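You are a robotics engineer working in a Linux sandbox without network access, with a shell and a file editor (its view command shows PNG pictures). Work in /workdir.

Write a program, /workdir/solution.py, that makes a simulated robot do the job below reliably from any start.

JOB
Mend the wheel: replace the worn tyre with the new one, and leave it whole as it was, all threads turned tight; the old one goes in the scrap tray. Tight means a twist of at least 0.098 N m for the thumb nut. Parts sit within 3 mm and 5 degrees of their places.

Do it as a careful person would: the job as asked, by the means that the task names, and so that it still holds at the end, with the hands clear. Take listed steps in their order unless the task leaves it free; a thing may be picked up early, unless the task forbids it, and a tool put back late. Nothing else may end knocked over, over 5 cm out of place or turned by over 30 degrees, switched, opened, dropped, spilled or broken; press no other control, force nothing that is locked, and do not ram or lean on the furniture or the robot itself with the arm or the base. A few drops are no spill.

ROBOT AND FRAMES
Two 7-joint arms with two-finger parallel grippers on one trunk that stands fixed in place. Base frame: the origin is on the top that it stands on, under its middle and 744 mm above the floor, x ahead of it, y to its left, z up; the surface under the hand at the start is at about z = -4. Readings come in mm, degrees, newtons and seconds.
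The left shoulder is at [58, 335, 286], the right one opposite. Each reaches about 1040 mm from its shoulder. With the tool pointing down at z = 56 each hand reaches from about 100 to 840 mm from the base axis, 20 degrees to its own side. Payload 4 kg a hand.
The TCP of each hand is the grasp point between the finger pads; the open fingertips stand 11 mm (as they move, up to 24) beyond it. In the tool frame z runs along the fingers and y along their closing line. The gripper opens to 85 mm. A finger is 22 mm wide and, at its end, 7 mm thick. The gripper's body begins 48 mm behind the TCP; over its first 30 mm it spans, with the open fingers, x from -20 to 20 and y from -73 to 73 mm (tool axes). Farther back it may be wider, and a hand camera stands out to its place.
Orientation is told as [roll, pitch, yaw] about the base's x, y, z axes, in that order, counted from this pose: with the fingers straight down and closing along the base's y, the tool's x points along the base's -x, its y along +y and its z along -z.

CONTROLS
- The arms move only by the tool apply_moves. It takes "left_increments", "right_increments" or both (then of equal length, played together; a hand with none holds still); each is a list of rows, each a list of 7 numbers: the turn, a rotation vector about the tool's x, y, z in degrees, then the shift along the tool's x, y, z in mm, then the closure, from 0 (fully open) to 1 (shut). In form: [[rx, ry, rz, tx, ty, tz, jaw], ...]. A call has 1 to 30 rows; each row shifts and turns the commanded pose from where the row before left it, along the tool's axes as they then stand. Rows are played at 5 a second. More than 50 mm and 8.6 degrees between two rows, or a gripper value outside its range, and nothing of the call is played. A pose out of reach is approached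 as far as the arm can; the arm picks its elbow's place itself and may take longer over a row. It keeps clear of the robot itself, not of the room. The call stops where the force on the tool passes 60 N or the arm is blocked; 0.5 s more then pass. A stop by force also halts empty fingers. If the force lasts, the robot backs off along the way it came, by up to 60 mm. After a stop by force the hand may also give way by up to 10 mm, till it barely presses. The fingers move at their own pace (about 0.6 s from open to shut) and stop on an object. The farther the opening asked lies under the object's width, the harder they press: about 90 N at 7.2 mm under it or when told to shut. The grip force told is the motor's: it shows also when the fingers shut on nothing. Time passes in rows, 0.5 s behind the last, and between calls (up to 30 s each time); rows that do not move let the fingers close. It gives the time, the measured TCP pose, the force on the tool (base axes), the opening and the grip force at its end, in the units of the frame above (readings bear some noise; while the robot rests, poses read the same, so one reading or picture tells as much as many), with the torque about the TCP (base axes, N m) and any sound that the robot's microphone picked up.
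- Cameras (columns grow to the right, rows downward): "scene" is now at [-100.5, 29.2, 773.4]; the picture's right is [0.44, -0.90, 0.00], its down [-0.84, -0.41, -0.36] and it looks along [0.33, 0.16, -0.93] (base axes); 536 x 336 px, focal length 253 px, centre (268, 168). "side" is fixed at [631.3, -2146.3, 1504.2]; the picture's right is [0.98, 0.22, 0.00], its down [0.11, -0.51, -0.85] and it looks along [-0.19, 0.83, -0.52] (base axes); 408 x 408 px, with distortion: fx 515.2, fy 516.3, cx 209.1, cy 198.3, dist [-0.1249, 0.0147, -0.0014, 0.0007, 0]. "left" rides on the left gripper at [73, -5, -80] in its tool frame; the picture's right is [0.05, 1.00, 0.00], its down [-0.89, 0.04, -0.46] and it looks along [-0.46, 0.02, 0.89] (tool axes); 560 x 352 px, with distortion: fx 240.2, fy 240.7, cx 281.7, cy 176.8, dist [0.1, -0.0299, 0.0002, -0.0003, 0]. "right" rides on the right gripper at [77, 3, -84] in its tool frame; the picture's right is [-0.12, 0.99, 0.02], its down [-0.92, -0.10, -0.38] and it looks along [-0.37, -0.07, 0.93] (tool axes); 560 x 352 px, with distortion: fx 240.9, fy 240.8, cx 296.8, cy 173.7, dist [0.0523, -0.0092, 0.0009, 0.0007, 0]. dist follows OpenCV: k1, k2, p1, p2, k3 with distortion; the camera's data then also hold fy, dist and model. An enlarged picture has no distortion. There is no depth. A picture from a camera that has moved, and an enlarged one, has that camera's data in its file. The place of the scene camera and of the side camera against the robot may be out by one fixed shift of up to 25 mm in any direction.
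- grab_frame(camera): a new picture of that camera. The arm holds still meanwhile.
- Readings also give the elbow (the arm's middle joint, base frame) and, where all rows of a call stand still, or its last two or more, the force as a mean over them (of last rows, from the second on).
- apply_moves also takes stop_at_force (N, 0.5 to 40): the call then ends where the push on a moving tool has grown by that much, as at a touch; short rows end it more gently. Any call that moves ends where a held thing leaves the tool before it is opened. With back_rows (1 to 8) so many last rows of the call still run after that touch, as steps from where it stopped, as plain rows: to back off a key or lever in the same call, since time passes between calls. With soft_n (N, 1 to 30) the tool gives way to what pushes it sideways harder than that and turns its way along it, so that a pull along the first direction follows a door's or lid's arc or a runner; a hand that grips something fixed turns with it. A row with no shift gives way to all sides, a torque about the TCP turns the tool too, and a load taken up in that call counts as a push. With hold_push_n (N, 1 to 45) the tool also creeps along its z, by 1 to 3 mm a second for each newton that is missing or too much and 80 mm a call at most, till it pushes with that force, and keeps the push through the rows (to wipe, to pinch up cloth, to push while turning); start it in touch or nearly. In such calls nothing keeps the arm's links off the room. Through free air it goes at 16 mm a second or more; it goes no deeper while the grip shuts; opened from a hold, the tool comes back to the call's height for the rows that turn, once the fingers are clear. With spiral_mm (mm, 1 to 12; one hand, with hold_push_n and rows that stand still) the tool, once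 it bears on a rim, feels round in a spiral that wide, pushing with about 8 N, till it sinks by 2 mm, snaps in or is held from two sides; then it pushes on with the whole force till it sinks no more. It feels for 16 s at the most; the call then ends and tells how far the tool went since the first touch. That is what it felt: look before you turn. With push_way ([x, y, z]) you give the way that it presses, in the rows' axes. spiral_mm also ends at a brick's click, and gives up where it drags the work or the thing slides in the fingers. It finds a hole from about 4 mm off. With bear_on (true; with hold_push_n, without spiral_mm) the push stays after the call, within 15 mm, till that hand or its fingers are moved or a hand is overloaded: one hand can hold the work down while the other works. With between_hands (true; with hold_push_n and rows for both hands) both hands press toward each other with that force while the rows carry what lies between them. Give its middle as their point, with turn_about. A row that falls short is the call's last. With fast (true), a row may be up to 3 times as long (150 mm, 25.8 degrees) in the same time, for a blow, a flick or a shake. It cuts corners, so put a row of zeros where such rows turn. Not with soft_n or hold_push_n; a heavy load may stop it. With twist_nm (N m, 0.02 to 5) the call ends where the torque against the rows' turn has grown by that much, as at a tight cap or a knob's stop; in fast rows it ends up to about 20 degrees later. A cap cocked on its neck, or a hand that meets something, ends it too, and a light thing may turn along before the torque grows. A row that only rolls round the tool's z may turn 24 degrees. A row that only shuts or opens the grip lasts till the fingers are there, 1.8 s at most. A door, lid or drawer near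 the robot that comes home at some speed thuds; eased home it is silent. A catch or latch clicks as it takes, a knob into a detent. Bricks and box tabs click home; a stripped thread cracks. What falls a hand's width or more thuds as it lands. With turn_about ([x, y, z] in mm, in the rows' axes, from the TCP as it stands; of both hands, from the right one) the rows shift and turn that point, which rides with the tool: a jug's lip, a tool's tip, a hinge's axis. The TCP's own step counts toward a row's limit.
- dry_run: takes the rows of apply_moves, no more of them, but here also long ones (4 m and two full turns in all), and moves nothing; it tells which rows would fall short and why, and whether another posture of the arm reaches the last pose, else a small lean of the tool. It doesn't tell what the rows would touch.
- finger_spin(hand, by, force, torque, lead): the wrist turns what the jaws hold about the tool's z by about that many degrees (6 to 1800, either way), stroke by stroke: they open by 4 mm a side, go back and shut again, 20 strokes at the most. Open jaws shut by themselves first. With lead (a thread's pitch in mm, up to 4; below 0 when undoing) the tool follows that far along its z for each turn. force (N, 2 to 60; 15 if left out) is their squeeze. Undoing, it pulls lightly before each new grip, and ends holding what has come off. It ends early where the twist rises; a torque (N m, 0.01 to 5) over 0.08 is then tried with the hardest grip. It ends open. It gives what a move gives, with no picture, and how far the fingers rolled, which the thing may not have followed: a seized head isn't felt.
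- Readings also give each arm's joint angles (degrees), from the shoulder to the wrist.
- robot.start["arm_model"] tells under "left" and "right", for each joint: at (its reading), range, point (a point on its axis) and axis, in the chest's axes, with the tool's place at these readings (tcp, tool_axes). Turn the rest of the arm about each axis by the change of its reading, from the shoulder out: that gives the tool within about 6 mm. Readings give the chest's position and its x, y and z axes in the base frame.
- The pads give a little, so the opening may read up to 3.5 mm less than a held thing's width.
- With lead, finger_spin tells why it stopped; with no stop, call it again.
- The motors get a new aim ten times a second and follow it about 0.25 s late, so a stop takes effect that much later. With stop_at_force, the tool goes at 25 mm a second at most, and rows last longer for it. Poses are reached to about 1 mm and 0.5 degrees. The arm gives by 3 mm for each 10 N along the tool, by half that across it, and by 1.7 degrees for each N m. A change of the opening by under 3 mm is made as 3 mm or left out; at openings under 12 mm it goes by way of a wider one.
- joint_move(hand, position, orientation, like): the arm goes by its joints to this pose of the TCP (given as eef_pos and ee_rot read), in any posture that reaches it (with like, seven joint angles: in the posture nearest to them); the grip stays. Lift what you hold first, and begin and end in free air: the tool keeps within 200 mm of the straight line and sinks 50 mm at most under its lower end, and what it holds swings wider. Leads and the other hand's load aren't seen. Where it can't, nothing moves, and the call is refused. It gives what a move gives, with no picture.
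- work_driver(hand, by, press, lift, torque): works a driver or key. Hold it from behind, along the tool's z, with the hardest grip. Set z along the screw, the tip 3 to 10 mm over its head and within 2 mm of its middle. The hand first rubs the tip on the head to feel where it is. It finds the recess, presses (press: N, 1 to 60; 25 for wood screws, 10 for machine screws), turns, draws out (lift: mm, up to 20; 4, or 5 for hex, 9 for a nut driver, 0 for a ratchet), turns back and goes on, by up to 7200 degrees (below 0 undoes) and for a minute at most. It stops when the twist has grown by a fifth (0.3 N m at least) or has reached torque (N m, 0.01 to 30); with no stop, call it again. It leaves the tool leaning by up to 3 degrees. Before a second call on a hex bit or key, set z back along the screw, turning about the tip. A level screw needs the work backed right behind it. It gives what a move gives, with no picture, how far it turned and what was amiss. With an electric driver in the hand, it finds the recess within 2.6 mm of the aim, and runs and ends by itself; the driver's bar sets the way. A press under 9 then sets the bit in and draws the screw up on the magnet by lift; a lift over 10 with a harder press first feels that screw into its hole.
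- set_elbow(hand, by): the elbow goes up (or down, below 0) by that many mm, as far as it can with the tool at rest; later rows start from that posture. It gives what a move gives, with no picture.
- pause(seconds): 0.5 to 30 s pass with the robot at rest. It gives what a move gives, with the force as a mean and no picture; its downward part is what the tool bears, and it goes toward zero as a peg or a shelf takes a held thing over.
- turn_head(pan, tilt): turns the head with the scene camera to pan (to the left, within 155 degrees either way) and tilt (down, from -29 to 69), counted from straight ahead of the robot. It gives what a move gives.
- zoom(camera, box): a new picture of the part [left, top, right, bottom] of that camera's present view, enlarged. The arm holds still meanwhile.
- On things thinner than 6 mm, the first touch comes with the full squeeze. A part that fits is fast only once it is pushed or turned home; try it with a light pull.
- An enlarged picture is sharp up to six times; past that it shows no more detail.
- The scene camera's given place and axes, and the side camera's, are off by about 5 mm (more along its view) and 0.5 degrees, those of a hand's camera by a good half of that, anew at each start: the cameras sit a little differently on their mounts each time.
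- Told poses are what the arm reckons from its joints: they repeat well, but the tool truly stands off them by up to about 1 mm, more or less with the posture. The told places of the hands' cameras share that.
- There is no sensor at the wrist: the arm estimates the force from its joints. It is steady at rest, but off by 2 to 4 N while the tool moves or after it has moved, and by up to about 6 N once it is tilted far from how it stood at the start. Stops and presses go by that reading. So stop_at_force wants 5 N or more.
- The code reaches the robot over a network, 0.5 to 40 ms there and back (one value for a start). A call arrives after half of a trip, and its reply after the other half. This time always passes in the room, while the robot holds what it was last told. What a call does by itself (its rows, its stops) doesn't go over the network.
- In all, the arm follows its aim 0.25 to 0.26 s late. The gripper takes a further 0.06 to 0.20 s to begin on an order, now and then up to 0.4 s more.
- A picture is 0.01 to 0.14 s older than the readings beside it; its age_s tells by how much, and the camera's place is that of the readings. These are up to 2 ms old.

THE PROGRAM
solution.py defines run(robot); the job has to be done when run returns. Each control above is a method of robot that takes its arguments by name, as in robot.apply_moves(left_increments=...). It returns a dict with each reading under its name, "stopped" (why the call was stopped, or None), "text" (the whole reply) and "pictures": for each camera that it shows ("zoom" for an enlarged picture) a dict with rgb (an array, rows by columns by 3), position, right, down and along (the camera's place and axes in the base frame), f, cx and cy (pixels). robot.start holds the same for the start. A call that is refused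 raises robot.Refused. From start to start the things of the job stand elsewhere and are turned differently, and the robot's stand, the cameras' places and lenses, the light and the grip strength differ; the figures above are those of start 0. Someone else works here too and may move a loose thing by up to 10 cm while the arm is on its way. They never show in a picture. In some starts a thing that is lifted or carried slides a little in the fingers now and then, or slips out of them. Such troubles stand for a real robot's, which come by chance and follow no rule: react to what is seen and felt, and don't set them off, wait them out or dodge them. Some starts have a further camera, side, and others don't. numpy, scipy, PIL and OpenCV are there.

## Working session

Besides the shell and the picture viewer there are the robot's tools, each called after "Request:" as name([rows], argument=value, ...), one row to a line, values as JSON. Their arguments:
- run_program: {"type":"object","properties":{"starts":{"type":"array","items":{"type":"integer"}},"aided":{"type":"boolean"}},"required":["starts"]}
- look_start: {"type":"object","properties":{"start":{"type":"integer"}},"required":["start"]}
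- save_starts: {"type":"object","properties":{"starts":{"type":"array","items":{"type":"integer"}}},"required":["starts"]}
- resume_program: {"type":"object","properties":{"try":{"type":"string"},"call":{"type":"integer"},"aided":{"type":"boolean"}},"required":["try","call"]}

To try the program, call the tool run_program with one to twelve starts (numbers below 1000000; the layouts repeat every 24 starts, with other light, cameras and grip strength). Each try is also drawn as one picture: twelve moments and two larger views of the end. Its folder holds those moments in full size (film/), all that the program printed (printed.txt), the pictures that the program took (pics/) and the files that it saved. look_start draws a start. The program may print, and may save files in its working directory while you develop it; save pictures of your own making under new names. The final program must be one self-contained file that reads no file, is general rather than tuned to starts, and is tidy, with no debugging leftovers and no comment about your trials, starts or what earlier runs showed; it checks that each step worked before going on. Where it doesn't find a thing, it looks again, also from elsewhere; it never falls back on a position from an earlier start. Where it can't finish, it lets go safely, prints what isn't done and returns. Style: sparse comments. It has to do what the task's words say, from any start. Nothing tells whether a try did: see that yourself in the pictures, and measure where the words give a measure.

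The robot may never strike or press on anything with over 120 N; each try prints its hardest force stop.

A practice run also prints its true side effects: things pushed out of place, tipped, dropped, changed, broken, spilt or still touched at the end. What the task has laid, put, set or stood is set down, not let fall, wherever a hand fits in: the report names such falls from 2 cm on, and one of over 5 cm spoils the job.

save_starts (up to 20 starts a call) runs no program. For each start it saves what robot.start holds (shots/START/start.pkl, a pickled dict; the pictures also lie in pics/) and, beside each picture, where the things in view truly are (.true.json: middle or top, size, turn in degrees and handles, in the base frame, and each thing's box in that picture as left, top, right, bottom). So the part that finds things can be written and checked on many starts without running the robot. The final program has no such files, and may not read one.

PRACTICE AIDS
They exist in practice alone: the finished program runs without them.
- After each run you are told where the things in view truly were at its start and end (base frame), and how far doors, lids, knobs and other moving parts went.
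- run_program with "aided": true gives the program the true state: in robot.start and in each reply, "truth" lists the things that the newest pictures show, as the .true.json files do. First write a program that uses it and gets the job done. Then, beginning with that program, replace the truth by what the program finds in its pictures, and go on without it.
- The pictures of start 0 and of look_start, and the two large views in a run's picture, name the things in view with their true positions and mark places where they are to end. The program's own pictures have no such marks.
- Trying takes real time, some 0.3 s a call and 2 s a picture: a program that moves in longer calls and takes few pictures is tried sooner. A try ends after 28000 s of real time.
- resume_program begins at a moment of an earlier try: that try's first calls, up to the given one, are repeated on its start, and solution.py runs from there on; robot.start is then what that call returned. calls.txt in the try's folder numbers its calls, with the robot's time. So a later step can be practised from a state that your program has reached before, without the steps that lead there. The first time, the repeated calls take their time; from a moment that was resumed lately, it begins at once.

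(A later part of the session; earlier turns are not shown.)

```bash
cd /workdir && cat src/60_scene.py
```

```text
class Thing:
    def __init__(self, name, kind, mounted=False):
        self.name, self.kind, self.mounted = name, kind, mounted
        self.shape, self.pose = Shape(kind, USUAL_SCALE), None
        self.grip = 55.0 if kind == "cap" else 36.0
        self.last_yaw, self.fallen, self.misses = None, False, []

    def body(self, margin=0.0):
        if self.kind == "tray":
            half = TRAY_HALF * self.shape.scale + margin
            corners = [(x, y, z) for x in (-half, half) for y in (-half, half) for z in (0, self.shape.height)]
            return Block(self.pose.place(np.array(corners)), [*heading(yaw_of(self.pose.axes) + np.arange(8) * 45.0), UP])
        return Drum(self.pose.at, self.shape.radius + margin, self.pose.at[2] + self.shape.height)


class Scene:
    """What is known of the bench and the things on it, and how the arms get about there."""

    def __init__(self, robot):
        self.robot = robot
        self.arms = [Arm(robot, side) for side in SHOULDERS]
        self.resting = set()
        self.cap, self.nut = Thing("axle cap", "cap", True), Thing("thumb nut", "nut", True)
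        self.spacer, self.rim = Thing("spacer", "spacer", True), Thing("outer rim", "rim", True)
        self.worn, self.new = Thing("worn tyre", "tyre", True), Thing("new tyre", "tyre")
        self.tray = Thing("scrap tray", "tray")
        self.things = [self.cap, self.nut, self.spacer, self.rim, self.worn, self.new, self.tray]
        self.hub = self.bench = self.wall = self.wheel_view = None
        self.scale, self.dots = USUAL_SCALE, None
        self.head_error = np.zeros(3)
        self.overviews, self.fixtures = [], []

    def on_axle(self, height):
        return self.hub + height * self.scale * UP

    def loose(self, but=()):
        return [thing for thing in self.things if thing.pose is not None and not thing.mounted and thing not in but
                and all(arm.load is not thing.shape for arm in self.arms)]

    def wheel_bodies(self, margin=0.0):
        top = 90 if self.cap.mounted else AXLE_TIP
        return [Drum(self.hub, radius * self.scale + margin, self.on_axle(height)[2]) for radius, height in ((77, 30), (27, top))]

    def solids(self, but):
        """The exact bulk of the axle, the inner rim and every part but one."""
        solids = [Drum(self.hub, 3.5, self.on_axle(AXLE_TIP)[2]), Drum(self.hub, 48.2 * self.scale, self.on_axle(HUB_TOP)[2]),
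                  Drum(self.hub, 56.7 * self.scale, self.hub[2])]
        return solids + [Drum(thing.pose.at, outer, thing.pose.at[2] + top, inner)
                         for thing in self.things if thing is not but for inner, outer, _, top in thing.shape.solids]

    def ground(self, but, near, reach):
        """A function for the height of whatever would bear a falling thing near a point."""
        cells = grid(at_height(near, self.bench.z), reach + 100, 2.0)
        heights = self.bench.z + TRAY_FLOOR * (self.tray.body().distance(cells) < 0)
        heights[abs(self.tray.body().distance(cells) + 2) < 2] = self.bench.z + self.tray.shape.height
        for solid in self.solids(but):
            heights = np.where(solid.distance(cells) < 0, np.maximum(heights, solid.top), heights)
        return lambda points: heights[tuple(np.clip((points - cells[0, 0])[..., :2].T / 2 + 0.5, 0, len(cells) - 1).astype(int))].T

    def space(self, arm, ignore=(), balls=None, wheel=True, other=True):
        bench = self.bench
        tall = MAST + HEAD + [self.wall] + [body for a in self.arms if a is not arm and other for body in a.bodies()]
        ends = [Block([normal * (offset + 150)], [-normal]) for normal, offset in zip(bench.normals[2:], bench.offsets[2:])]
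        low = [thing.body() for thing in self.loose(ignore)] + (self.wheel_bodies() if wheel else [])
        return Space(arm.side, arm.balls() if balls is None else balls, tall + COLUMNS + ends + self.fixtures + low, tall)

    def head_view(self, picture=None):
        view = View(picture or self.robot.grab_frame(camera="scene")["pictures"]["scene"])
        view.eye = view.eye + self.head_error
        for body in MAST + COLUMNS + self.arms[0].bodies() + self.arms[1].bodies():
            view.hide(body.corners)
        return view

    def face(self, point):
        self.robot.turn_head(pan=float(np.clip(bearing(point - (-160, 0, 0)), -150, 150)), tilt=67)
        return self.head_view()

    def look_round(self):
        return [self.face(1000 * heading(pan)) for pan in (-105.0, 105.0, 0.0)]

    def hand_view(self, arm, around=None):
        """A picture from the hand in which the robot and its load are blanked."""
        view = arm.look(around)
        for body in MAST + COLUMNS:
            view.hide(body.corners)
        if arm.load is not None:
            for *centre, radius in load_balls(arm.load, arm.grasp):
                view.hide((centre + 1.3 * radius * BALL) @ view.tool.T + view.tcp)
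        return self.bench.tint(view)

    def survey(self):
        """Finds the wheel, the bench and what stands on it with the head."""
        self.overviews = [self.head_view(self.robot.start["pictures"]["scene"])] + self.look_round()
        wheels = [(find_wheel(view), view) for view in self.overviews]
        wheel, view = max(wheels, key=lambda entry: entry[0].support if entry[0] else 0)
        if wheel is None or wheel.support < 0.1:
            raise Stuck("the wheel was not found")
        self.hub = wheel.at
        self.bench = Bench(view, self.hub)
        self.wheel_view = self.head_view(enlarge(self.robot, "scene", self.face(self.hub), self.on_axle(30) + 95 * BALL))
        self.chart()

    def chart(self):
        """Maps the bench from the overviews."""
        self.bench.trace([self.bench.tint(view) for view in self.overviews])
        for view in self.overviews:
            self.bench.tint(view)
        self.fixtures = []
        for thing in (self.new, self.tray):
            if not thing.mounted and (thing.pose is None or not self.spot(thing, self.overviews, thing.pose.at, 40)):
                self.spot(thing, self.overviews, self.hub, 800)
        known = self.wheel_bodies(15) + [thing.body(15) for thing in self.loose()]
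        blocks, self.wall = self.bench.fixtures(self.overviews, known)
        self.fixtures = blocks[:1] + [block for block in blocks[1:] if all(
            length((block.corners.mean(0) - thing.pose.at)[:2]) > thing.shape.radius + 100 for thing in self.loose())]
        log("chart", self.hub, self.bench.offsets - self.bench.normals @ self.hub, [b.corners.mean(0)[:2].round() for b in self.fixtures])  # dev

    def plausible(self, thing, pose):
        if self.bench.margin(pose.at) < 0.4 * thing.shape.radius:
            return False
        rivals = [other.body() for other in self.loose([thing]) if other.kind == thing.kind]
        return all(body.distance(pose.at + UP) > 0.4 * thing.shape.radius - 10
                   for body in rivals + MAST + COLUMNS + [Drum(self.hub, 45, 60)] + self.fixtures[:1])

    def spot(self, thing, views, near, reach):
        """Looks for a thing on the bench in pictures; tells whether it was there."""
        near = at_height(near, self.bench.z)
        poses = [pose for view in views for pose in find(view, thing.shape, near, reach) if self.plausible(thing, pose)]
        if poses:
            pose = max(poses, key=lambda pose: pose.support)
            keeps_turn = thing.pose is not None and thing is not self.tray
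            thing.pose = Pose(at_height(pose.at, near[2]), thing.pose.axes if keeps_turn else pose.axes, pose.support)
        log("spot", thing.name, *([thing.pose.at, thing.pose.support, off(thing)] if poses else ["none"]))  # dev
        return bool(poses)

    def spot_fallen(self, thing, arm, near, reach):
        """Like spot, for a thing that may lie tilted or on top of others, with the hand's camera."""
        shape, ground, view = thing.shape, self.ground(thing, near, 1.5 * reach), self.hand_view(arm)
        others = [other.pose.at for other in self.things if other is not thing and abs(other.shape.radius - shape.radius) < 8]
        poses = [pose for pose in find_fallen(view, shape, at_height(near, self.bench.z), reach, ground)
                 if self.bench.margin(pose.at) > 0 and all(length(pose.at - at) > min(shape.radius, 18) for at in others)
                 and all(body.distance(pose.at) > 15 - shape.radius for body in self.fixtures)]
        dump("fallen_" + thing.name, view=view, shape=thing.shape.__dict__, seen=poses, near=near, truth=dict(_truth), scene=[(t.name, t.pose.at, t.pose.axes, t.mounted) for t in self.things])  # dev
        best, least = None, 0.5
        for pose in sorted(poses, key=lambda pose: -pose.support)[:4]:
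            view = self.hand_view(arm, surroundings(shape, pose, 15))
            seen = lodge(view, shape, pose, ground)
            log("fallen", thing.name, pose.at, pose.support, seen.at, seen.support, off(thing, seen))  # dev
            keep("lodge", view, thing, pose, seen)  # dev
            merit = seen.support - 0.05 * sum(length(seen.at - at) < 15 for at in thing.misses)
            if merit > least:
                best, least = seen, merit
        if best:
            thing.pose = best
            thing.fallen = (best.tilt() > 3 or abs(best.at[2] - self.bench.z) > 2
                            or any(other.body().distance(best.at + UP) < 0 for other in self.loose([thing])))
        return best is not None

    def make_out(self, thing, arm, near, reach):
        """Looks for a thing from where the hand is; tells whether it was there."""
        if not thing.fallen and self.spot(thing, [self.hand_view(arm)], near, reach):
            return True
        return thing.pose is not None and thing is not self.tray and self.spot_fallen(thing, arm, near, 0.7 * reach)

    def travel(self, arm, tcp, yaw, lean=0.0, ignore=()):
        """Takes the hand to a pose, clear of everything known."""
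        for other in self.arms:
            if other is not arm and other not in self.resting:
                self.rest(other)
        self.resting.discard(arm)
        self.drive(arm, tcp, yaw, lean, ignore)

    def drive(self, arm, tcp, yaw, lean, ignore=()):
        for attempt in range(3):
            space = self.space(arm, ignore)
            if arm.load is None and space.gaps(arm.aim, arm.aim_axes)[1:].min() > (10 if attempt else 45):
                arm.repose()
            space.excuse(arm.aim, arm.aim_axes)
            space.excuse(tcp, pointing_down(yaw, lean))
            heights, begin = (arm.aim[2], tcp[2]), yaw_of(arm.aim_axes)
            hang = (space.balls[:, 3] - space.balls[:, :3] @ arm.aim_axes[2]).max()
            levels = [max(heights), min(heights)] + [self.bench.z + hang + over for over in (80, 145, 220, 325)]
            levels = sorted((z for z in levels if z >= max(min(heights), self.bench.z + hang + 15)),
                            key=lambda z: round(abs(z - heights[0]) + abs(z - heights[1])))
            route = space.route((*arm.aim, begin, round(arm.lean())), (*tcp, yaw, lean), levels)
            log("route", arm.side, *(route[1:].round() if route is not None else ["none", tcp, yaw, lean]))  # dev
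            if route is None:
                break
            for before, state in zip(route, route[1:]):
                if not arm.sweep(state[:3], *state[3:], before[3]):
                    break
                arm.raise_elbow()
            else:
                return
        raise Missed(f"the {arm.side} arm found no way to its work")

    def unfold(self, arm):
        """Gets a hand from wherever it starts into the open, with its wrist well inside its range."""
        tcp = at_height(arm.aim, max(arm.aim[2], self.bench.z + 345))
        arm.move(tcp - self.wall.normals[0] * min(self.wall.distance(tcp) - 135, 0))
        begin = yaw_of(arm.aim_axes)
        surplus = arm.joints[6] - np.clip(arm.joints[6], -90, 90)
        if abs(arm.joints[2]) > 40 or abs(posture(arm.side, arm.tcp, arm.axes)[0][6]) > 150:
            arm.sweep(arm.aim, begin + 1.3 * surplus * np.sign(SHOULDERS[arm.side][1]), 0, begin)
            arm.raise_elbow()
            arm.repose()

    def rest(self, arm):
        """Parks a hand high over its own end of the bench."""
        shoulder = SHOULDERS[arm.side]
        states = np.array([(*(shoulder + radius * heading(swing))[:2], swing + 180 + roll)
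                           for swing in np.arange(-150.0, 151, 10) for radius in (380, 420) for roll in (-90, -45, 0, 45, 90)])
        z = self.bench.z + 345
        places = np.column_stack([states[:, :2], np.full(len(states), z)])
        merit = (3 * np.minimum(self.space(arm).room(places, pointing_down(states[:, 2])), 28)
                 + 0.25 * np.minimum(places[:, 1] * np.sign(shoulder[1]), 680)
                 + 0.3 * np.minimum(self.bench.margin(places), 100) - 0.03 * length(places - arm.aim)
                 - 0.1 * abs(wrap(states[:, 2] + 180 - bearing(places - shoulder))))
        for best in np.argsort(-merit)[:24:6]:
            with suppress(Stuck):
                self.drive(arm, places[best], states[best, 2], 0.0)
                self.resting.add(arm)
                return
        raise Stuck(f"the {arm.side} arm found no place to wait")

    def viewpoint(self, arm, point, height, unlike=(), leans=(0.0, -20.0)):
        """A tool pose (TCP, yaw, lean) from which the hand's camera sees a point well, or None."""
        places = np.repeat(grid(point + height * UP, 150, 25).reshape(-1, 3), 24, 0)
        yaws = np.resize(yaw_of(arm.aim_axes) + np.arange(-180.0, 180, 15), len(places))
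        space = self.space(arm, other=False)
        for lean in leans:
            axes = pointing_down(yaws, lean)
            eyes = places + axes @ arm.mount.at
            rays = (point - eyes) / length(point - eyes)[:, None]
            askew = np.degrees(np.arccos(np.sum(rays * (axes @ [-0.31, 0, 0.95]), 1)))
            sight = point + (eyes - point)[:, None] * np.linspace(0.2, 0.9, 5)[:, None]
            room = space.room(places, axes)
            cost = askew + 0.06 * abs(yaws - yaw_of(arm.aim_axes)) - 0.5 * np.minimum(room, 30)
            cost += sum(0.5 * np.maximum(110 - abs(wrap(yaws - yaw)), 0) for yaw in unlike)
            usable = (room > 12) & (askew < 24) & (np.min([body.distance(sight).min(1) for body in MAST + COLUMNS], 0) > 5)
            if usable.any():
                best = np.argmin(np.where(usable, cost, np.inf))
                return places[best], yaws[best], lean
        return None

    def visit(self, arm, point, height, **options):
        """Goes to look at a point; tells whether the arm could."""
        pose = self.viewpoint(arm, point, height, **options)
        if pose is not None:
            self.travel(arm, *pose)
        return pose is not None

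    def search(self, thing):
        """Looks for a thing all over the bench, first with the head and then with the hands."""
        if self.spot(thing, [self.bench.tint(view) for view in self.look_round()], self.hub, 800):
            return
        last = self.hub if thing.pose is None else thing.pose.at
        points = grid(at_height(last, self.bench.z), 880, 220).reshape(-1, 3)
        points = points[self.bench.margin(points) > 0]
        for arm in sorted(self.arms, key=lambda arm: length(SHOULDERS[arm.side] - last)):
            covered = np.zeros(len(points), bool)
            for k in np.argsort(length(points - last)):
                covered[k] = self.visit(arm, points[k], 220)
                if covered[k] and self.make_out(thing, arm, points[k], 260):
                    return
            points = points[~covered]
        raise Stuck(f"the {thing.name} was not found")

    def measure_wheel(self, arm):
        """Finds the wheel's place and size, and how the hand's camera sits, from several sides."""
        views, poses = [], []
        for height in (190, 125, 150, 110):
            unlike = [yaw_of(view.tool) for view in views[-2:]]
            if not self.visit(arm, self.on_axle(30), height, unlike=unlike, leans=(0.0,)):
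                continue
            view = arm.look(self.on_axle(30) + 85 * heading(np.arange(0.0, 360, 30)) if views else None)
            wheel = find_wheel(view)
            if wheel is None or length((wheel.at - self.hub)[:2]) > 60:
                continue
            plain = Shape("wheel", self.scale)
            wheel = fit(view, plain, wheel, freedoms(4, 4, 7))
            dots = dot_phase(view, wheel, plain) if self.dots is None else self.dots
            wheel = fit(view, Shape("wheel", self.scale, dots), wheel, freedoms(3, 3, 5, about_z=3))
            log("wheel", wheel.at, wheel.support, dots, yaw_of(wheel.axes))  # dev
            if wheel.support > 0.5:
                self.hub, self.dots = wheel.at, dots + yaw_of(wheel.axes)
                views.append(view)
                poses.append(wheel.at)
        if len(views) < 3:
            raise Stuck("the wheel could not be measured")
        self.adjust(arm, views, poses)

    def adjust(self, arm, views, places):
        """Fits the camera's seat and the wheel's place and size to the edges in all views together."""
        shape, edges = Shape("wheel", self.scale, self.dots), []
        for view, place in zip(views, places):
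            points, pixels, normals, _ = outline(view, shape, Pose(place))
            offsets, found = nearest_edges(view, pixels, normals, 2.5)
            found &= points[:, 2] < 35
            edges.append((points[found] / self.scale, (pixels + offsets[:, None] * normals)[found], normals[found]))

        def misfit(state):
            arm.mount_error, self.hub, self.scale = state[:6], state[6:9], state[9]
            errors = [state[:6] / [3, 3, 0.3, 0.12, 0.12, 0.12]]
            for view, (points, pixels, normals), twist in zip(views, edges, state[10:]):
                arm.remount(view)
                errors.append(np.sum((view.project(self.hub + self.scale * points @ turn(twist * UP)) - pixels) * normals, 1))
            return np.hstack(errors)

        state = np.array([*arm.mount_error, *self.hub, self.scale] + [0.0] * len(views))
        state = least_squares(misfit, least_squares(misfit, state).x, loss="soft_l1", f_scale=0.7).x
        log("adjust", state[:9], round(state[9] * 1000), np.median(abs(misfit(state))))  # dev
        if np.median(abs(misfit(state))) > 1.5 or not 0.8 < self.scale < 1.15:
            raise Stuck("the views of the wheel don't agree")

    def settle_sizes(self):
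        """Carries the wheel's measures over to its parts, the bench and the head's camera."""
        for thing in self.things:
            thing.shape = Shape(thing.kind, self.scale, self.dots if thing is self.rim else None)
            if thing.mounted:
                thing.pose = Pose(self.on_axle(SEATS[thing.kind]))
        view = self.wheel_view
        wheel = fit(view, Shape("wheel", self.scale, self.dots), find_wheel(view) or Pose(self.bench.middle),
                    freedoms(3, 3, 14, axes=view.axes))
        self.head_error = self.hub - wheel.at
        log("head error", self.head_error, wheel.support)  # dev
        for view in self.overviews[:4]:
            view.eye = view.eye + self.head_error
        self.bench.lay_out(self.hub, self.on_axle(BENCH)[2])
        self.chart()
```

```bash
cd /workdir && head -c 29000 src/70_repair.py
```

```text
# Per kind: width between the pads, fingertips over the foot, and the grip's distance from the middle.
GRIPS = {"cap": (20, 2.6, 0), "nut": (34, 1.8, 0), "spacer": (26, 1.2, 0), "rim": (35.6, 30, 0), "tyre": (26.6, 12.4, 62.5)}
# Where the parts come to rest on the axle before they are turned or pressed home.
RESTS = {**SEATS, "nut": THREAD_START, "cap": AXLE_TIP - 4}
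PITCH, TIGHT, LOOSENING, CAP_PUSH, FIRMEST = 1.25, 0.25, 1.2, 46.0, 200.0


def grip_width(thing):
    return GRIPS[thing.kind][0] * thing.shape.scale


def gape(thing):
    return grip_width(thing) + (13 if thing.kind == "tyre" else 18)


def planned_grasp(thing, lean, side):
    """The pose of a level thing in the frame of the tool that holds it."""
    width, height, offset = np.array(GRIPS[thing.kind]) * thing.shape.scale
    axes = pointing_down(0.0, lean)
    tcp = (height + 11 * abs(np.sin(np.radians(lean)))) * UP - axes @ [0, side * offset, fingertip(width)]
    return Pose(np.zeros(3)).within(tcp, axes)


def upright_lean(grasp):
    """The lean that holds a thing level, as far as the hand can lean."""
    x, _, z = grasp.axes[:, 2]
    return float(np.clip(round(np.degrees(np.arctan2(x, -z))), -25, 40))


class Repair(Scene):
    """The steps of the job."""

    def __init__(self, robot):
        super().__init__(robot)
        self.fitter = self.helper = None
        self.spoilt_spots = []
        self.chance = np.random.default_rng(0)

    def prepare(self):
        self.survey()
        self.helper, self.fitter = sorted(self.arms, key=lambda arm: length(SHOULDERS[arm.side] - self.hub))
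        for arm in self.arms:
            self.unfold(arm)
        glimpses = []
        with suppress(Stuck):
            if self.visit(self.helper, self.on_axle(30), 150):
                glimpses.append(self.helper.look(self.on_axle(30) + 105 * heading(np.arange(0.0, 360, 30))))
        self.rest(self.helper)
        self.overviews.append(self.hand_view(self.helper))
        self.measure_wheel(self.fitter)
        error = self.touch_cap(9) - self.on_axle(CAP_TOP)[2]
        log("cap touch", error)  # dev
        if abs(error) > 12:
            raise Stuck("the axle cap is not where it was seen")
        self.hub = self.hub + error * UP
        self.fitter.mount_error[2] -= error
        for view in glimpses:
            wheel = fit(view, Shape("wheel", self.scale, self.dots), Pose(self.hub), freedoms(4, 4, 4))
            log("helper", wheel.at - self.hub, wheel.support)  # dev
            if wheel.support > 0.5:
                self.helper.mount_error[:3] = view.tool.T @ (self.hub - wheel.at)
        self.settle_sizes()
        for thing in (self.new, self.tray):
            if thing.pose is None:
                self.search(thing)
                self.chart()

    def stance(self, arm, thing, grasp, at, lean, like=None):
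        """The best yaw in which to hold a thing at a place, and the room that it leaves."""
        yaws = (yaw_of(arm.aim_axes) if like is None else like) + np.arange(-180.0, 180, 7.5)
        axes = pointing_down(yaws, lean)
        ignore = [thing] + [other for other in self.loose() if other.body().distance(at + UP) < 0]
        space = self.space(arm, ignore, hand_balls(gape(thing), arm.mount.at), length((at - self.hub)[:2]) > 60, False)
        room = np.min([space.room(at + lift * UP - axes @ grasp.at, axes) for lift in (0, 45, 95)], 0)
        merit = np.minimum(room, 16) + 0.1 * np.minimum(room, 40) - 0.06 * abs(yaws - yaws[24])
        if self.tray in ignore:
            merit += 3 * abs(np.sin(2 * np.radians(yaws - yaw_of(self.tray.pose.axes))))
        best = np.argmax(merit - 100 * (room < 3))
        return yaws[best], room[best]

    def choose_hold(self, thing, places, arms):
        """An arm, lean and grasp that serve at all the places, or None; after misses it varies."""
        options, variety = [], 3 * max(len(thing.misses) - 1, 0)
        for arm in arms:
            for lean in (0.0, -12.0, -22.0):
                for side in (1, -1) if thing.kind == "tyre" else (1,):
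                    grasp = planned_grasp(thing, lean, side)
                    yaws, rooms = np.transpose([self.stance(arm, thing, grasp, at, lean) for at in places])
                    ease = min(rooms.min(), 20) - 0.01 * abs(yaws - yaw_of(arm.aim_axes)).sum()
                    if rooms.min() > 3:
                        options.append((ease + variety * self.chance.normal(), rooms.min(), (arm, lean, grasp)))
                _, room, hold = max(options, key=lambda option: option[0], default=(0, 0, None))
                if room > 12 and not variety:
                    return hold
        return hold

    def awkward_hold(self, thing):
        """An arm, lean, grasp and yaw for a thing that lies tilted or close to others."""
        width, height, offset = np.array(GRIPS[thing.kind]) * self.scale
        pose, yaws, options = thing.pose, np.arange(0.0, 360, 5), []
        middle, depth = pose.place((thing.shape.height + height) / 2 * UP), (thing.shape.height - height) / 2
        ground, solids, opening = self.ground(thing, middle, 150), self.solids(thing), gape(thing)
        tips = np.array([(x, sign * (opening / 2 + y), fingertip(width)) for x in (-11, 0, 11) for sign in (1, -1) for y in (-2, 8)])
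        for arm in self.arms:
            balls = hand_balls(opening, arm.mount.at)
            space = self.space(arm, self.things, balls, wheel=False, other=False)
            balls = balls[balls[:, 3] > 12]
            for lean in (0.0, -12.0, 12.0, -22.0, 22.0):
                axes = pointing_down(yaws, lean)
                x, skew, z = (pose.axes[:, 2] @ axes).T
                righting = np.degrees(np.arctan2(x, -z))
                for side in (1, -1) if offset else (1,):
                    tcp = middle - side * offset * (axes[..., 1] - skew[:, None] * pose.axes[:, 2]) + (depth - fingertip(width)) * axes[..., 2]
                    corners = tcp[:, None] + tips @ axes.transpose(0, 2, 1)
                    shallow = np.maximum((ground(corners) + 1.2 - corners[..., 2]).max(1), 0)
                    tcp[:, 2] += np.minimum(shallow, 1.5 * depth)
                    centres = tcp[:, None] + balls[:, :3] @ axes.transpose(0, 2, 1)
                    close = np.min([(solid.distance(centres) - balls[:, 3]).min(1) for solid in solids], 0)
                    room = np.min([space.room(tcp + lift * UP, axes) for lift in (0, 45, 95)], 0)
                    merit = (np.minimum(room, 12) - 100 * (room < 3) + 2 * np.minimum(close, 3) - 3 * shallow - 100 * abs(skew)
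                             - 0.3 * abs(righting - np.clip(righting, -25, 40)) - 0.1 * abs(lean) - 0.1 * np.minimum(abs(righting), 30)
                             + 2 * (arm is self.fitter) + max(len(thing.misses) - 1, 0) * self.chance.normal(size=len(yaws)))
                    k = np.argmax(merit)
                    options.append((merit[k], arm, lean, pose.within(tcp[k], axes[k]), yaws[k]))
        merit, *hold = max(options, key=lambda option: option[0])
        log("awkward", thing.name, merit, hold[0].side, hold[1], hold[2].at, hold[2].axes[:, 2], hold[3])  # dev
        if merit < -80:
            raise Missed(f"the {thing.name} lies out of reach")
        return hold

    def free_spot(self, thing, holds):
        """Bare bench near the wheel where each of the holds has room for the thing."""
        bench = self.bench
        wood, shown = bench.woods(bench.tint(self.face(self.hub)))
        taken = ndimage.binary_opening(shown & ~wood, iterations=2) | ~(bench.bare | wood) | (bench.margin(bench.cells) < 30)
        clear = ndimage.distance_transform_edt(~taken) * bench.STEP
        for body in [other.body(12) for other in self.loose([thing])] + self.wheel_bodies(8) + self.spoilt_spots + self.fixtures:
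            clear = np.minimum(clear, body.distance(bench.cells))
        cells, clear = bench.cells[::3, ::3].reshape(-1, 3), clear[::3, ::3].ravel() - thing.shape.radius
        cost = length(cells - self.hub) - 4 * np.minimum(clear, 35) - np.minimum(bench.margin(cells), 130)
        for k in np.argsort(np.where(clear > 8, cost, np.inf))[:min(np.sum(clear > 8), 500)]:
            if all(self.stance(arm, thing, grasp, cells[k], lean)[1] > 12 for arm, lean, grasp in holds):
                return cells[k]
        raise Stuck(f"there is no room on the bench for the {thing.name}")

    def examine(self, arm, thing, pose, freedom, margin=12):
        view = arm.look(surroundings(thing.shape, pose, margin))
        seen = sight(view, thing.shape, pose, freedom)
        keep("examine", view, thing, pose, seen)  # dev
        log("examine", thing.name, seen.at - pose.at, seen.support, off(thing, seen))  # dev
        return seen

    def check_grasp(self, arm, thing):
        """Sees how the thing sits in the fingers now."""
        view = arm.look(surroundings(thing.shape, arm.grasp.carried_by(arm.tcp, arm.axes), 14))
        pose = arm.grasp.carried_by(view.tcp, view.tool)
        lever = pose.at - view.tcp - (fingertip(arm.opening) - 6) * view.tool[:, 2]
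        twist, droop = 2.0 * (thing is self.rim), 7 if thing.kind == "tyre" else 4
        steady = sight(view, thing.shape, pose, freedoms(0.6, 0.6, 0, 0.2, 0.2, twist, view.tool), 400)
        shifted = sight(view, thing.shape, pose, freedoms(3, 1, 4, droop, 7, twist, view.tool, lever), 6000)
        seen = shifted if shifted.support > steady.support + 0.15 else steady
        log("grasp", thing.name, view.tool.T @ (steady.at - pose.at), steady.support, view.tool.T @ (shifted.at - pose.at), shifted.support, off(thing, seen))  # dev
        keep("grasp", view, thing, pose, seen)  # dev
        if seen.support > 0.45:
            arm.grasp = seen.within(view.tcp, view.tool)
        return seen.support > 0.45

    def probe(self, arm, z, force=9.0, step=3.0):
        """Goes down or up to a height, or until something really resists."""
        free = arm.force[2]
        for _ in range(5):
            before = arm.tcp[2]
            if arm.move(at_height(arm.aim, z), step=step, touch=force):
                break
            if abs(before - arm.tcp[2]) < 0.8 or abs(arm.force[2] - free) > force - 2:
                break

    def locate(self, thing):
        """Finds a loose thing from close by."""
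        for searched in (False, True):
            if searched:
                self.search(thing)
            for arm in sorted(self.arms, key=lambda arm: arm in self.resting):
                if self.visit(arm, thing.pose.at, 150 if thing.shape.radius > 60 else 120):
                    if self.make_out(thing, arm, thing.pose.at, 170):
                        return
                    break
        raise Missed(f"the {thing.name} could not be made out")

    def pick(self, thing, arm, lean, grasp, yaw=None):
        """Closes the fingers on a thing and lifts it clear."""
        if yaw is None:
            yaw, _ = self.stance(arm, thing, grasp, thing.pose.at, lean, thing.last_yaw)
        axes = pointing_down(yaw, lean)
        clear = thing.shape.height - GRIPS[thing.kind][1] * self.scale + (20 if thing.fallen else 10)
        if thing.mounted:
            clear = max(clear, self.on_axle(AXLE_TIP - GRIPS[thing.kind][1] + 10)[2] - thing.pose.at[2])
        arm.jaws(gape(thing))
        self.travel(arm, thing.pose.at + clear * UP - axes @ grasp.at, yaw, lean)
        slack = 1.0 if thing.mounted else 3.0
        seen = self.examine(arm, thing, thing.pose, freedoms(slack, slack, 0.3, thing.fallen, thing.fallen, 3 * (thing is self.rim)))
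        if seen.support > 0.5:
            thing.pose = Pose(at_height(seen.at, thing.pose.at[2]), seen.axes)
        elif not thing.mounted:
            raise Missed(f"the {thing.name} is no longer where it was")
        tcp = thing.pose.at - axes @ grasp.at
        arm.move(at_height(tcp, arm.aim[2]))
        self.probe(arm, tcp[2], 10, 5)
        if arm.tcp[2] > tcp[2] + 3:
            arm.move(tcp + clear * UP)
            thing.last_yaw = yaw + 60
            raise Missed(f"the fingers met something beside the {thing.name}")
        arm.settle(tcp, axes, 0.6)
        if not arm.clasp(grip_width(thing), thing.grip):
            arm.release(gape(thing))
            arm.rise(clear)
            raise Missed(f"the fingers did not close on the {thing.name}")
        arm.load, arm.grasp = thing.shape, thing.pose.within(arm.tcp, arm.axes)
        arm.grasp.at[1] = grasp.at[1]
        if thing.mounted:
            self.draw_off(arm, thing)
        else:
            self.probe(arm, arm.aim[2] + 25, 20, 12)

    def draw_off(self, arm, thing):
        """Lifts a held part along the axle until it is free of it; a further try grips and pulls harder."""
        top = arm.aim[2] + self.on_axle(AXLE_TIP + 9)[2] - arm.grasp.carried_by(arm.aim, arm.aim_axes).at[2]
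        grip, thing.grip, thing.mounted = thing.grip, FIRMEST, False
        if thing is self.cap or grip == FIRMEST and thing is not self.nut:
            arm.move(at_height(arm.aim, top + 8), step=2)
        else:
            self.probe(arm, top, 18, 5)
        if arm.tcp[2] < top - 4:
            thing.mounted = True
            self.let_go(arm, thing, top + 10)
            raise Missed(f"the {thing.name} does not come off")
        thing.grip = grip

    def carry(self, arm, thing, at, over, like=None):
        """Brings a held thing over a place."""
        lean = upright_lean(arm.grasp)
        yaw, room = self.stance(arm, thing, arm.grasp, at, lean, like)
        if room < 0:
            raise Missed(f"the {thing.name} can't be brought to its place in this grasp")
        self.travel(arm, at + over * UP - pointing_down(yaw, lean) @ arm.grasp.at, yaw, lean)

    def level_axes(self, arm):
        """Tool axes that hold the load level, as far as there is room for that."""
        tilt = np.degrees(np.cross(arm.aim_axes @ arm.grasp.axes[:, 2], UP))
        space = self.space(arm, self.things, wheel=False)
        if np.radians(length(tilt)) * arm.load.radius > 0.9 and abs(arm.lean()) < 30:
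            for most in (20, 10, 5):
                axes = turn(tilt * min(1, most / length(tilt))) @ arm.aim_axes
                if space.room(arm.aim, axes) > 0:
                    return axes
        return arm.aim_axes

    def set_down(self, arm, thing, at):
        """Lowers a held thing until it stands, and lets go; tells whether it got down."""
        seen = self.check_grasp(arm, thing)
        axes, above = self.level_axes(arm), arm.aim[2]
        held = arm.grasp.carried_by(np.zeros(3), axes)
        tcp = at_height(at - held.at, at[2] - held.place(thing.shape.hull())[:, 2].min())
        sure = seen and held.tilt() < 6
        slack = 5 if sure else 16
        arm.move(at_height(tcp, max(above, tcp[2] + slack)), axes)
        self.probe(arm, tcp[2] + slack, step=5)
        self.probe(arm, tcp[2] - slack, 7, 1.2)
        log("set down", thing.name, arm.tcp - tcp, sure)  # dev
        if arm.tcp[2] > tcp[2] + slack - 0.5:
            arm.move(at_height(arm.aim, above))
            return False
        standing = arm.grasp.carried_by(arm.tcp, arm.axes)
        thing.pose = Pose(at_height(standing.at, at[2]), turn(yaw_of(standing.axes) * UP))
        thing.last_yaw, thing.fallen = yaw_of(arm.axes), not sure
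        self.let_go(arm, thing, arm.tcp[2] + 30)
        return True

    def let_go(self, arm, thing, z):
        arm.move(at_height(arm.aim, arm.tcp[2]))
        arm.release(grip_width(thing) + 10)
        if thing.kind == "tyre":
            self.shed(arm, thing)
        arm.move(at_height(arm.aim, z), step=12)

    def shed(self, arm, tyre):
        """Sees that a tyre stays down as the open fingers rise, and rubs it off if it clings."""
        low, axes = arm.aim, arm.aim_axes
        for roll in (4, -8, 8):
            arm.move(low + 16 * UP, step=8)
            seen = self.examine(arm, tyre, tyre.pose, freedoms(3, 3, 1, 1, 1))
            if seen.support > 0.5 and seen.tilt() < 4 and seen.at[2] < tyre.pose.at[2] + 2:
                return
            self.probe(arm, low[2] - 6, 15, 2)
            arm.move(arm.aim, axes @ turn([roll, 0, 0]), touch=20)
            arm.move(arm.aim, axes)

    def lay_aside(self, arm, thing, next_holds=()):
        for _ in range(4):
            kept = []
            if self.rim.mounted and self.worn.mounted:
                spot = self.free_spot(self.rim, [(self.fitter, 0.0, planned_grasp(self.rim, 0, 1))])
                kept = [Drum(spot, self.rim.shape.radius + 12, 40)]
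            self.spoilt_spots += kept
            spot = self.free_spot(thing, [(arm, upright_lean(arm.grasp), arm.grasp), *next_holds])
            self.spoilt_spots = [body for body in self.spoilt_spots if body not in kept]
            self.carry(arm, thing, spot, 28)
            if self.set_down(arm, thing, spot):
                return
            self.spoilt_spots.append(Drum(spot, 10, 40))
        raise Stuck(f"the {thing.name} could not be set down")

    def follow_tray(self, arm):
        """Looks where the tray is now; tells whether it is still under the hand."""
        tray, aimed, view = self.tray, self.tray.pose.at, self.hand_view(arm)
        if not self.spot(tray, [view], aimed, 150):
            seen = fit(view, tray.shape, tray.pose, freedoms(15, 15, 1, about_z=6))
            log("tray edges", seen.at - aimed, seen.support)  # dev
            if seen.support > 0.4:
                tray.pose = Pose(at_height(seen.at, aimed[2]), seen.axes)
            elif not self.spot(tray, [self.bench.tint(self.face(aimed))], aimed, 150):
                raise Missed("the scrap tray is no longer where it was")
        return length(tray.pose.at - aimed) < 25

    def scrap(self, arm, thing):
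        for _ in range(4):
            self.carry(arm, thing, self.tray.pose.at, 85)
            if self.follow_tray(arm):
                break
        self.check_grasp(arm, thing)
        floor = self.tray.pose.at + TRAY_FLOOR * self.scale * UP
        self.carry(arm, thing, floor, 42)
        away = at_height(arm.aim_axes @ arm.grasp.at, 0)
        if not self.set_down(arm, thing, floor + 3 * away / length(away)):
            raise Missed("the worn tyre does not go down into the tray")
        arm.rise(45)
        seen = self.examine(arm, thing, thing.pose, freedoms(3, 3, 2, 2, 2))
        thing.fallen = seen.support < 0.4 or seen.tilt() > 4.5 or length(seen.at - floor) > 30
        if thing.fallen:
            raise Missed("the worn tyre does not lie flat in the tray")

    def thread_on(self, arm, thing, rest):
        """Lowers a held part onto the axle, feeling for the way in; tells whether it got to where it rests."""
        axes = self.level_axes(arm)
        tcp = rest - axes @ arm.grasp.at
        entry = tcp[2] + self.on_axle(HUB_TOP if thing.kind == "tyre" else AXLE_TIP)[2] - rest[2]
        arm.move(at_height(tcp, arm.aim[2]), axes)
        arm.settle(at_height(tcp, entry + 5), axes)
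        self.probe(arm, entry - 7, step=1.5)
        if max(entry - 5.5, tcp[2] + 1.8) < arm.tcp[2] < entry + 6:
            log("spiral", thing.name, arm.tcp[2] - entry)  # dev
            arm.play([[0, 0, 0, 0, 0, 0, 1 - arm.width / 85]] * 5, hold_push_n=9, spiral_mm=4)
            arm.check_load()
        if arm.tcp[2] < entry - 2.2:
            self.probe(arm, tcp[2] - 4, 11, 3.5)
        if thing is self.cap and arm.tcp[2] < entry - 1:
            arm.move(arm.aim - 7 * UP, step=1.5, touch=25)
        log("mount", thing.name, arm.tcp - tcp)  # dev
        return arm.tcp[2] < min(tcp[2] + 4, entry - 2)

    def mount(self, arm, thing):
        rest = self.on_axle(RESTS[thing.kind])
        like = yaw_of(arm.aim_axes) - yaw_of(arm.aim_axes @ arm.grasp.axes) if thing.kind not in ("tyre", "nut") else None
        self.carry(arm, thing, rest, self.on_axle(AXLE_TIP + 14)[2] - rest[2], like)
        above = arm.aim[2]
        for _ in range(3):
            if not self.check_grasp(arm, thing) or arm.grasp.carried_by(arm.aim, self.level_axes(arm)).tilt() > 6:
                raise Missed(f"the {thing.name} sits badly in the fingers")
            if self.thread_on(arm, thing, rest):
                break
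            arm.move(at_height(arm.aim, above), step=6)
        else:
            raise Missed(f"the {thing.name} does not go onto the axle")
        thing.pose = Pose(rest, turn(yaw_of(arm.axes @ arm.grasp.axes) * UP))
        thing.last_yaw = yaw_of(arm.axes)
        self.let_go(arm, thing, self.on_axle(CAP_TOP + 12)[2] + fingertip(30))
        if not self.seated(arm, thing, thing.pose):
            raise Missed(f"the {thing.name} is not in its seat")

    def seated(self, arm, thing, seat):
        seen = self.examine(arm, thing, seat, freedoms(1, 1, 2, 1, 1, 6 * (thing is self.rim)))
        thing.mounted = seen.support > 0.45 and length(seen.at - seat.at) < (6 if thing is self.cap else 3.5)
        if thing.mounted:
            thing.pose, thing.fallen = Pose(seat.at, turn(yaw_of(seen.axes) * UP)), False
        return thing.mounted

    def on_wheel(self, thing):
        """Looks whether a part last known at the wheel sits on the axle."""
        if length((thing.pose.at - self.hub)[:2]) > 45:
            return False
        seats = [Pose(self.on_axle(height), turn(yaw_of(thing.pose.axes) * UP)) for height in {RESTS[thing.kind], SEATS[thing.kind]}]
        self.visit(self.fitter, seats[0].at, self.on_axle(135)[2] - seats[0].at[2])
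        return any(self.seated(self.fitter, thing, seat) for seat in seats)

    def shift(self, thing, put):
        """Takes a thing from wherever it is and puts it: on the axle, in the tray or aside."""
        thing.misses, trouble = [], f"the {thing.name} can't be got to lie right"
        for _ in range(12):
            try:
                if self.shift_once(thing, put):
                    return
            except Missed as error:
                trouble = str(error)
                log("TROUBLE", error)  # dev
                thing.misses.append(thing.pose.at)
                self.free_hands(thing)
        raise Stuck(trouble)

    def shift_once(self, thing, put):
        """Tells whether the thing got there, rather than to a handier place on the way."""
        if all(arm.load is None for arm in self.arms):
            if put == self.scrap and thing.misses:
                self.locate(self.tray)
            if not thing.mounted and self.on_wheel(thing) and put == self.mount:
                return True
            if not thing.mounted:
                self.locate(thing)
            goals = {self.mount: [self.on_axle(SEATS[thing.kind])], self.scrap: [self.tray.pose.at]}.get(put, [])
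            if not self.take(thing, goals):
                return False
        put(next(arm for arm in self.arms if arm.load is not None), thing)
        return True

    def take(self, thing, goals):
        """Takes a thing in a grasp that serves at the goals, or else first lays it where that can be done."""
        if thing is self.nut and thing.mounted:
            self.unscrew()
            return True
        able = [self.fitter, self.helper][:2 if thing.kind == "tyre" else 1]
        direct = not thing.fallen and self.choose_hold(thing, [thing.pose.at] + goals, able)
        hold = direct or not thing.fallen and self.choose_hold(thing, [thing.pose.at], self.arms) or self.awkward_hold(thing)
        log("hold", thing.name, hold[0].side, hold[1], hold[2].at, bool(direct))  # dev
        next_hold = direct or not goals or self.choose_hold(thing, goals, able)
        if not next_hold:
            raise Stuck(f"the place for the {thing.name} is out of reach")
        self.pick(thing, *hold)
        if direct or not goals:
            return True
        self.lay_aside(hold[0], thing, [next_hold])
        return False

    def free_hands(self, thing):
        """After a mishap: lays the thing down if it is still held, and notes where it fell if not."""
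        for arm in self.arms:
            if arm.load is not None:
                with suppress(Missed):
                    self.lay_aside(arm, thing)
            if arm.lost_at is not None:
                thing.pose, thing.fallen, arm.lost_at = Pose(at_height(arm.lost_at, self.bench.z), thing.pose.axes), True, None
                arm.jaws(gape(thing))
                arm.move(at_height(arm.aim, max(arm.aim[2], self.on_axle(CAP_TOP + 36)[2])))

    def turning_arc(self):
        """The middle and the width of the widest range of yaws that the fitter has over the axle."""
        yaws = np.arange(0.0, 360, 5)
        space = self.space(self.fitter, balls=hand_balls(52, self.fitter.mount.at), wheel=False, other=False)
        blocked = yaws[space.room(self.on_axle(92), pointing_down(yaws)) < 10]
        slack = abs(wrap(yaws[:, None] - blocked)).min(1, initial=180)
        return yaws[slack.argmax()], float(np.clip(2 * slack.max() - 20, 30, 90))

    def spin_nut(self, way, torque):
        """Turns the nut (way 1 does it up) until it is tight or at the thread's end; tells what was felt."""
        arm, grasp = self.fitter, planned_grasp(self.nut, 0, 1)
        middle, stroke = self.turning_arc()
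        axes = pointing_down(middle + way * stroke / 2)
        arm.jaws(grip_width(self.nut) + 12)
        self.travel(arm, self.on_axle(AXLE_TIP + 10) - axes @ grasp.at, yaw_of(axes))
        height = self.nut_height()
        self.probe(arm, (self.on_axle(height) - axes @ grasp.at)[2], 10, 5)
        turns = 9 if way > 0 else max(THREAD_START - height, 0.5) * self.scale / PITCH + 1.3
        for _ in range(int(turns * 360 / stroke) + 1):
            tcp = self.on_axle(np.clip(height, SEATS["nut"], THREAD_START)) - axes @ grasp.at
            arm.settle(tcp, axes, 1.0)
            arm.call("finger_spin", by=way * stroke, lead=way * PITCH, torque=torque)
            arm.width = arm.opening - 6 * (arm.squeeze > 8)
            height -= arm.reply["fingers rolled"] / 360 * PITCH / self.scale
            if arm.stopped:
                break
        return arm.stopped or ""

    def nut_height(self):
        """How high on the axle the nut is seen."""
        shape = self.nut.shape
        view = self.fitter.look(surroundings(shape, Pose(self.on_axle(67)), 14))
        seen = max((sight(view, shape, Pose(self.on_axle(height)), freedoms(0.5, 0.5, 1), 100)
                    for height in np.arange(SEATS["nut"], THREAD_START + 3, 2.0)), key=lambda pose: pose.support)
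        ray = seen.at - view.eye
        z = view.eye[2] + ray[2] * ((self.hub - view.eye)[:2] @ ray[:2]) / (ray[:2] @ ray[:2])
        log("nut height", (z - self.hub[2]) / self.scale, seen.support, off(self.nut, Pose(at_height(self.hub, z))))  # dev
        keep("height", view, self.nut, self.nut.pose, seen)  # dev
        if seen.support < 0.4:
            self.nut.mounted = False
            raise Missed("the thumb nut is not on the axle")
        self.nut.pose = Pose(at_height(self.hub, z))
        return (z - self.hub[2]) / self.scale

    def clear_axle(self):
        self.fitter.release(grip_width(self.nut) + 12)
        self.fitter.move(at_height(self.fitter.aim, self.on_axle(AXLE_TIP + 12)[2] + fingertip(40)), step=12)

    def unscrew(self):
        """Undoes the nut and lifts it off the axle."""
        arm = self.fitter
        self.spin_nut(-1, LOOSENING)
        if not arm.clasp(grip_width(self.nut), self.nut.grip):
            self.clear_axle()
            raise Missed("the fingers did not close on the thumb nut")
        arm.load, arm.grasp = self.nut.shape, planned_grasp(self.nut, 0, 1)
        self.draw_off(arm, self.nut)

    def tighten_nut(self):
        for _ in range(5):
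            if not self.nut.mounted:
                self.shift(self.nut, self.mount)
            with suppress(Missed):
                felt = self.spin_nut(1, TIGHT)
                self.clear_axle()
                if "torque asked for" in felt:
                    if self.nut_height() < SEATS["nut"] + 2.5:
                        return
                    self.shift(self.nut, self.lay_aside)
        raise Stuck("the thumb nut does not come tight")

    def touch_cap(self, force):
        """Presses on the cap with shut fingers and tells the height of its top."""
        arm = self.fitter
        arm.jaws(0)
        top = self.on_axle(CAP_TOP) + fingertip(0) * UP
        yaw, _ = self.stance(arm, self.cap, planned_grasp(self.cap, 0, 1), self.on_axle(CAP_TOP), 0)
        self.travel(arm, top + 16 * UP, yaw)
        arm.settle(top + 14 * UP)
        free = arm.force[2]
        self.probe(arm, top[2] - 14, 8, 1.2)
        for _ in range(6):
            missing = force - (arm.force[2] - free)
            if missing < 4:
                break
            arm.move(arm.aim - min(0.28 * missing, 7) * UP, step=1.2)
        if force > 15:
            arm.move(at_height(arm.aim, arm.tcp[2] - 2.5), step=3)
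        height = arm.tcp[2] - fingertip(0)
        arm.move(at_height(arm.aim, arm.tcp[2] + 16))
        return height

    def press_cap(self):
        for push in (CAP_PUSH
```

```bash
cd /workdir && tail -c +29001 src/70_repair.py; cat dev/e11.py
```

```text
, CAP_PUSH + 7, CAP_PUSH + 7):
            proud = self.touch_cap(push) - self.on_axle(CAP_TOP)[2]
            log("cap proud", proud, self.fitter.sound)  # dev
            if abs(proud) < (2.2 if self.fitter.sound.endswith("snap") else 1.0):
                return
            if not self.on_wheel(self.cap):
                self.shift(self.cap, self.mount)
        raise Stuck("the axle cap does not go home")

    def withdraw(self):
        """Puts down whatever is held and takes both hands clear."""
        for arm in self.arms:
            for thing in self.things:
                if arm.load is thing.shape:
                    with suppress(Stuck):
                        self.lay_aside(arm, thing)
                if arm.load is thing.shape:
                    with suppress(Stuck):
                        above = arm.aim[2]
                        self.probe(arm, self.bench.z + 15)
                        self.let_go(arm, thing, above)
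            if self.wall is not None and arm not in self.resting:
                with suppress(Stuck):
                    self.rest(arm)

    def steps(self):
        return [
            ("find the wheel, the new tyre and the tray", self.prepare),
            ("pull off the axle cap", lambda: self.shift(self.cap, self.lay_aside)),
            ("undo the thumb nut", lambda: self.shift(self.nut, self.lay_aside)),
            ("take off the spacer", lambda: self.shift(self.spacer, self.lay_aside)),
            ("take off the outer rim", lambda: self.shift(self.rim, self.lay_aside)),
            ("put the worn tyre in the scrap tray", lambda: self.shift(self.worn, self.scrap)),
            ("fit the new tyre", lambda: self.shift(self.new, self.mount)),
            ("refit the outer rim", lambda: self.shift(self.rim, self.mount)),
            ("refit the spacer", lambda: self.shift(self.spacer, self.mount)),
            ("refit the thumb nut", lambda: self.shift(self.nut, self.mount)),
            ("tighten the thumb nut", self.tighten_nut),
            ("refit the axle cap", lambda: self.shift(self.cap, self.mount)),
            ("press the axle cap home", self.press_cap),
        ]


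def run(robot):
    robot = Spy(robot)  # dev
    repair = Repair(robot)
    steps = repair.steps()
    if "RESUME" in globals(): repair, steps = load_state(robot)  # dev
    try:
        while steps:
            log("STEP", steps[0][0], "call", _calls[0], "real", round(time.time() - _t0))  # dev
            save_state(repair, 13 - len(steps))  # dev
            steps[0][1]()
            steps.pop(0)
        print("The wheel is mended and the worn tyre is in the scrap tray.")
    except (Stuck, robot.Refused) as trouble:
        print(f"Stopped: {trouble}. Not done: {'; '.join(name for name, _ in steps)}.")
    repair.withdraw()
def run(robot):
    robot=Spy(robot)
    robot.start=dict(robot.start,pictures={**robot.grab_frame(camera='left')['pictures'],**robot.grab_frame(camera='right')['pictures']});a=Arm(robot,'left');a.width=38.6;b=Arm(robot,'right')
    p=a.tcp.copy();A=a.aim_axes;hub=np.array([177.3,-201.7,23.])
    def st():
        v=a.look();s=_truth['inner rim']['centre'][2]>29;print('S%d'%(_truth['worn tyre']['centre'][2]-_truth['inner rim']['centre'][2]) if s else '-',end=' ')
        return s
    q=at_height(p,63);out=at_height(q-hub,0);out/=length(out)
    a.move(q+8*UP,step=8);a.settle(q)
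    b.jaws(0)
    mine=[Capsule(c,c,r) for c,r in ((a.tcp+a.axes@k[:3],k[3]) for k in a.balls())]+a.limbs()
    sp=Space('right',b.balls(),mine+COLUMNS+MAST+[Drum(hub,1,102),Drum(hub,73,48,53)],a.limbs())
    best=[]
    for lean in (-35,-25,25,35):
        yaws=np.arange(0.,360,10);ax=pointing_down(yaws,lean)
        for be in range(0,360,20):
            t=hub+(11+11*abs(np.sin(np.radians(lean))))*UP+22*heading(float(be))-fingertip(0)*ax[...,2]
            r=np.min([sp.room(t-k*ax[...,2],ax) for k in (0,40,80)],0);k=r.argmax();best.append((r[k],lean,be,yaws[k],t[k]))
    r,lean,be,yaw,t=max(best,key=lambda e:e[0]);print(r,lean,be,yaw,t,b.tcp,yaw_of(b.axes))
    B=pointing_down(yaw,lean);pre=t-80*B[:,2]
    route=sp.route((*b.aim,yaw_of(b.axes),0),(*pre,yaw,lean),[b.aim[2],pre[2],220]);print(route.round())
    for u,v in zip(route,route[1:]): b.sweep(v[:3],*v[3:],u[3]);b.raise_elbow()
    b.move(t-8*B[:,2],step=8,touch=8)
    for k in range(8):
        a.settle(q);a.jaws(10);a.rise(4,2)
        st();a.move(q,step=2)
        b.move(b.aim-16*UP,step=1.5,touch=12);z0=b.tcp[2];print('press',b.force[2],end=' ')
        for j in range(14):
            a.play(a.rows_to(a.aim+1.5*UP,a.aim_axes,2));print(round(a.force[2]),end=' ')
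            if j>2 and a.force[2]>-3.5: break
        st();print(a.tcp[2]-63)
        b.move(t-8*B[:,2],step=4)
        a.move(q+3*UP,A,step=4);a.settle(q);a.release(38.6)
    b.move(pre);a.rise(60)
```

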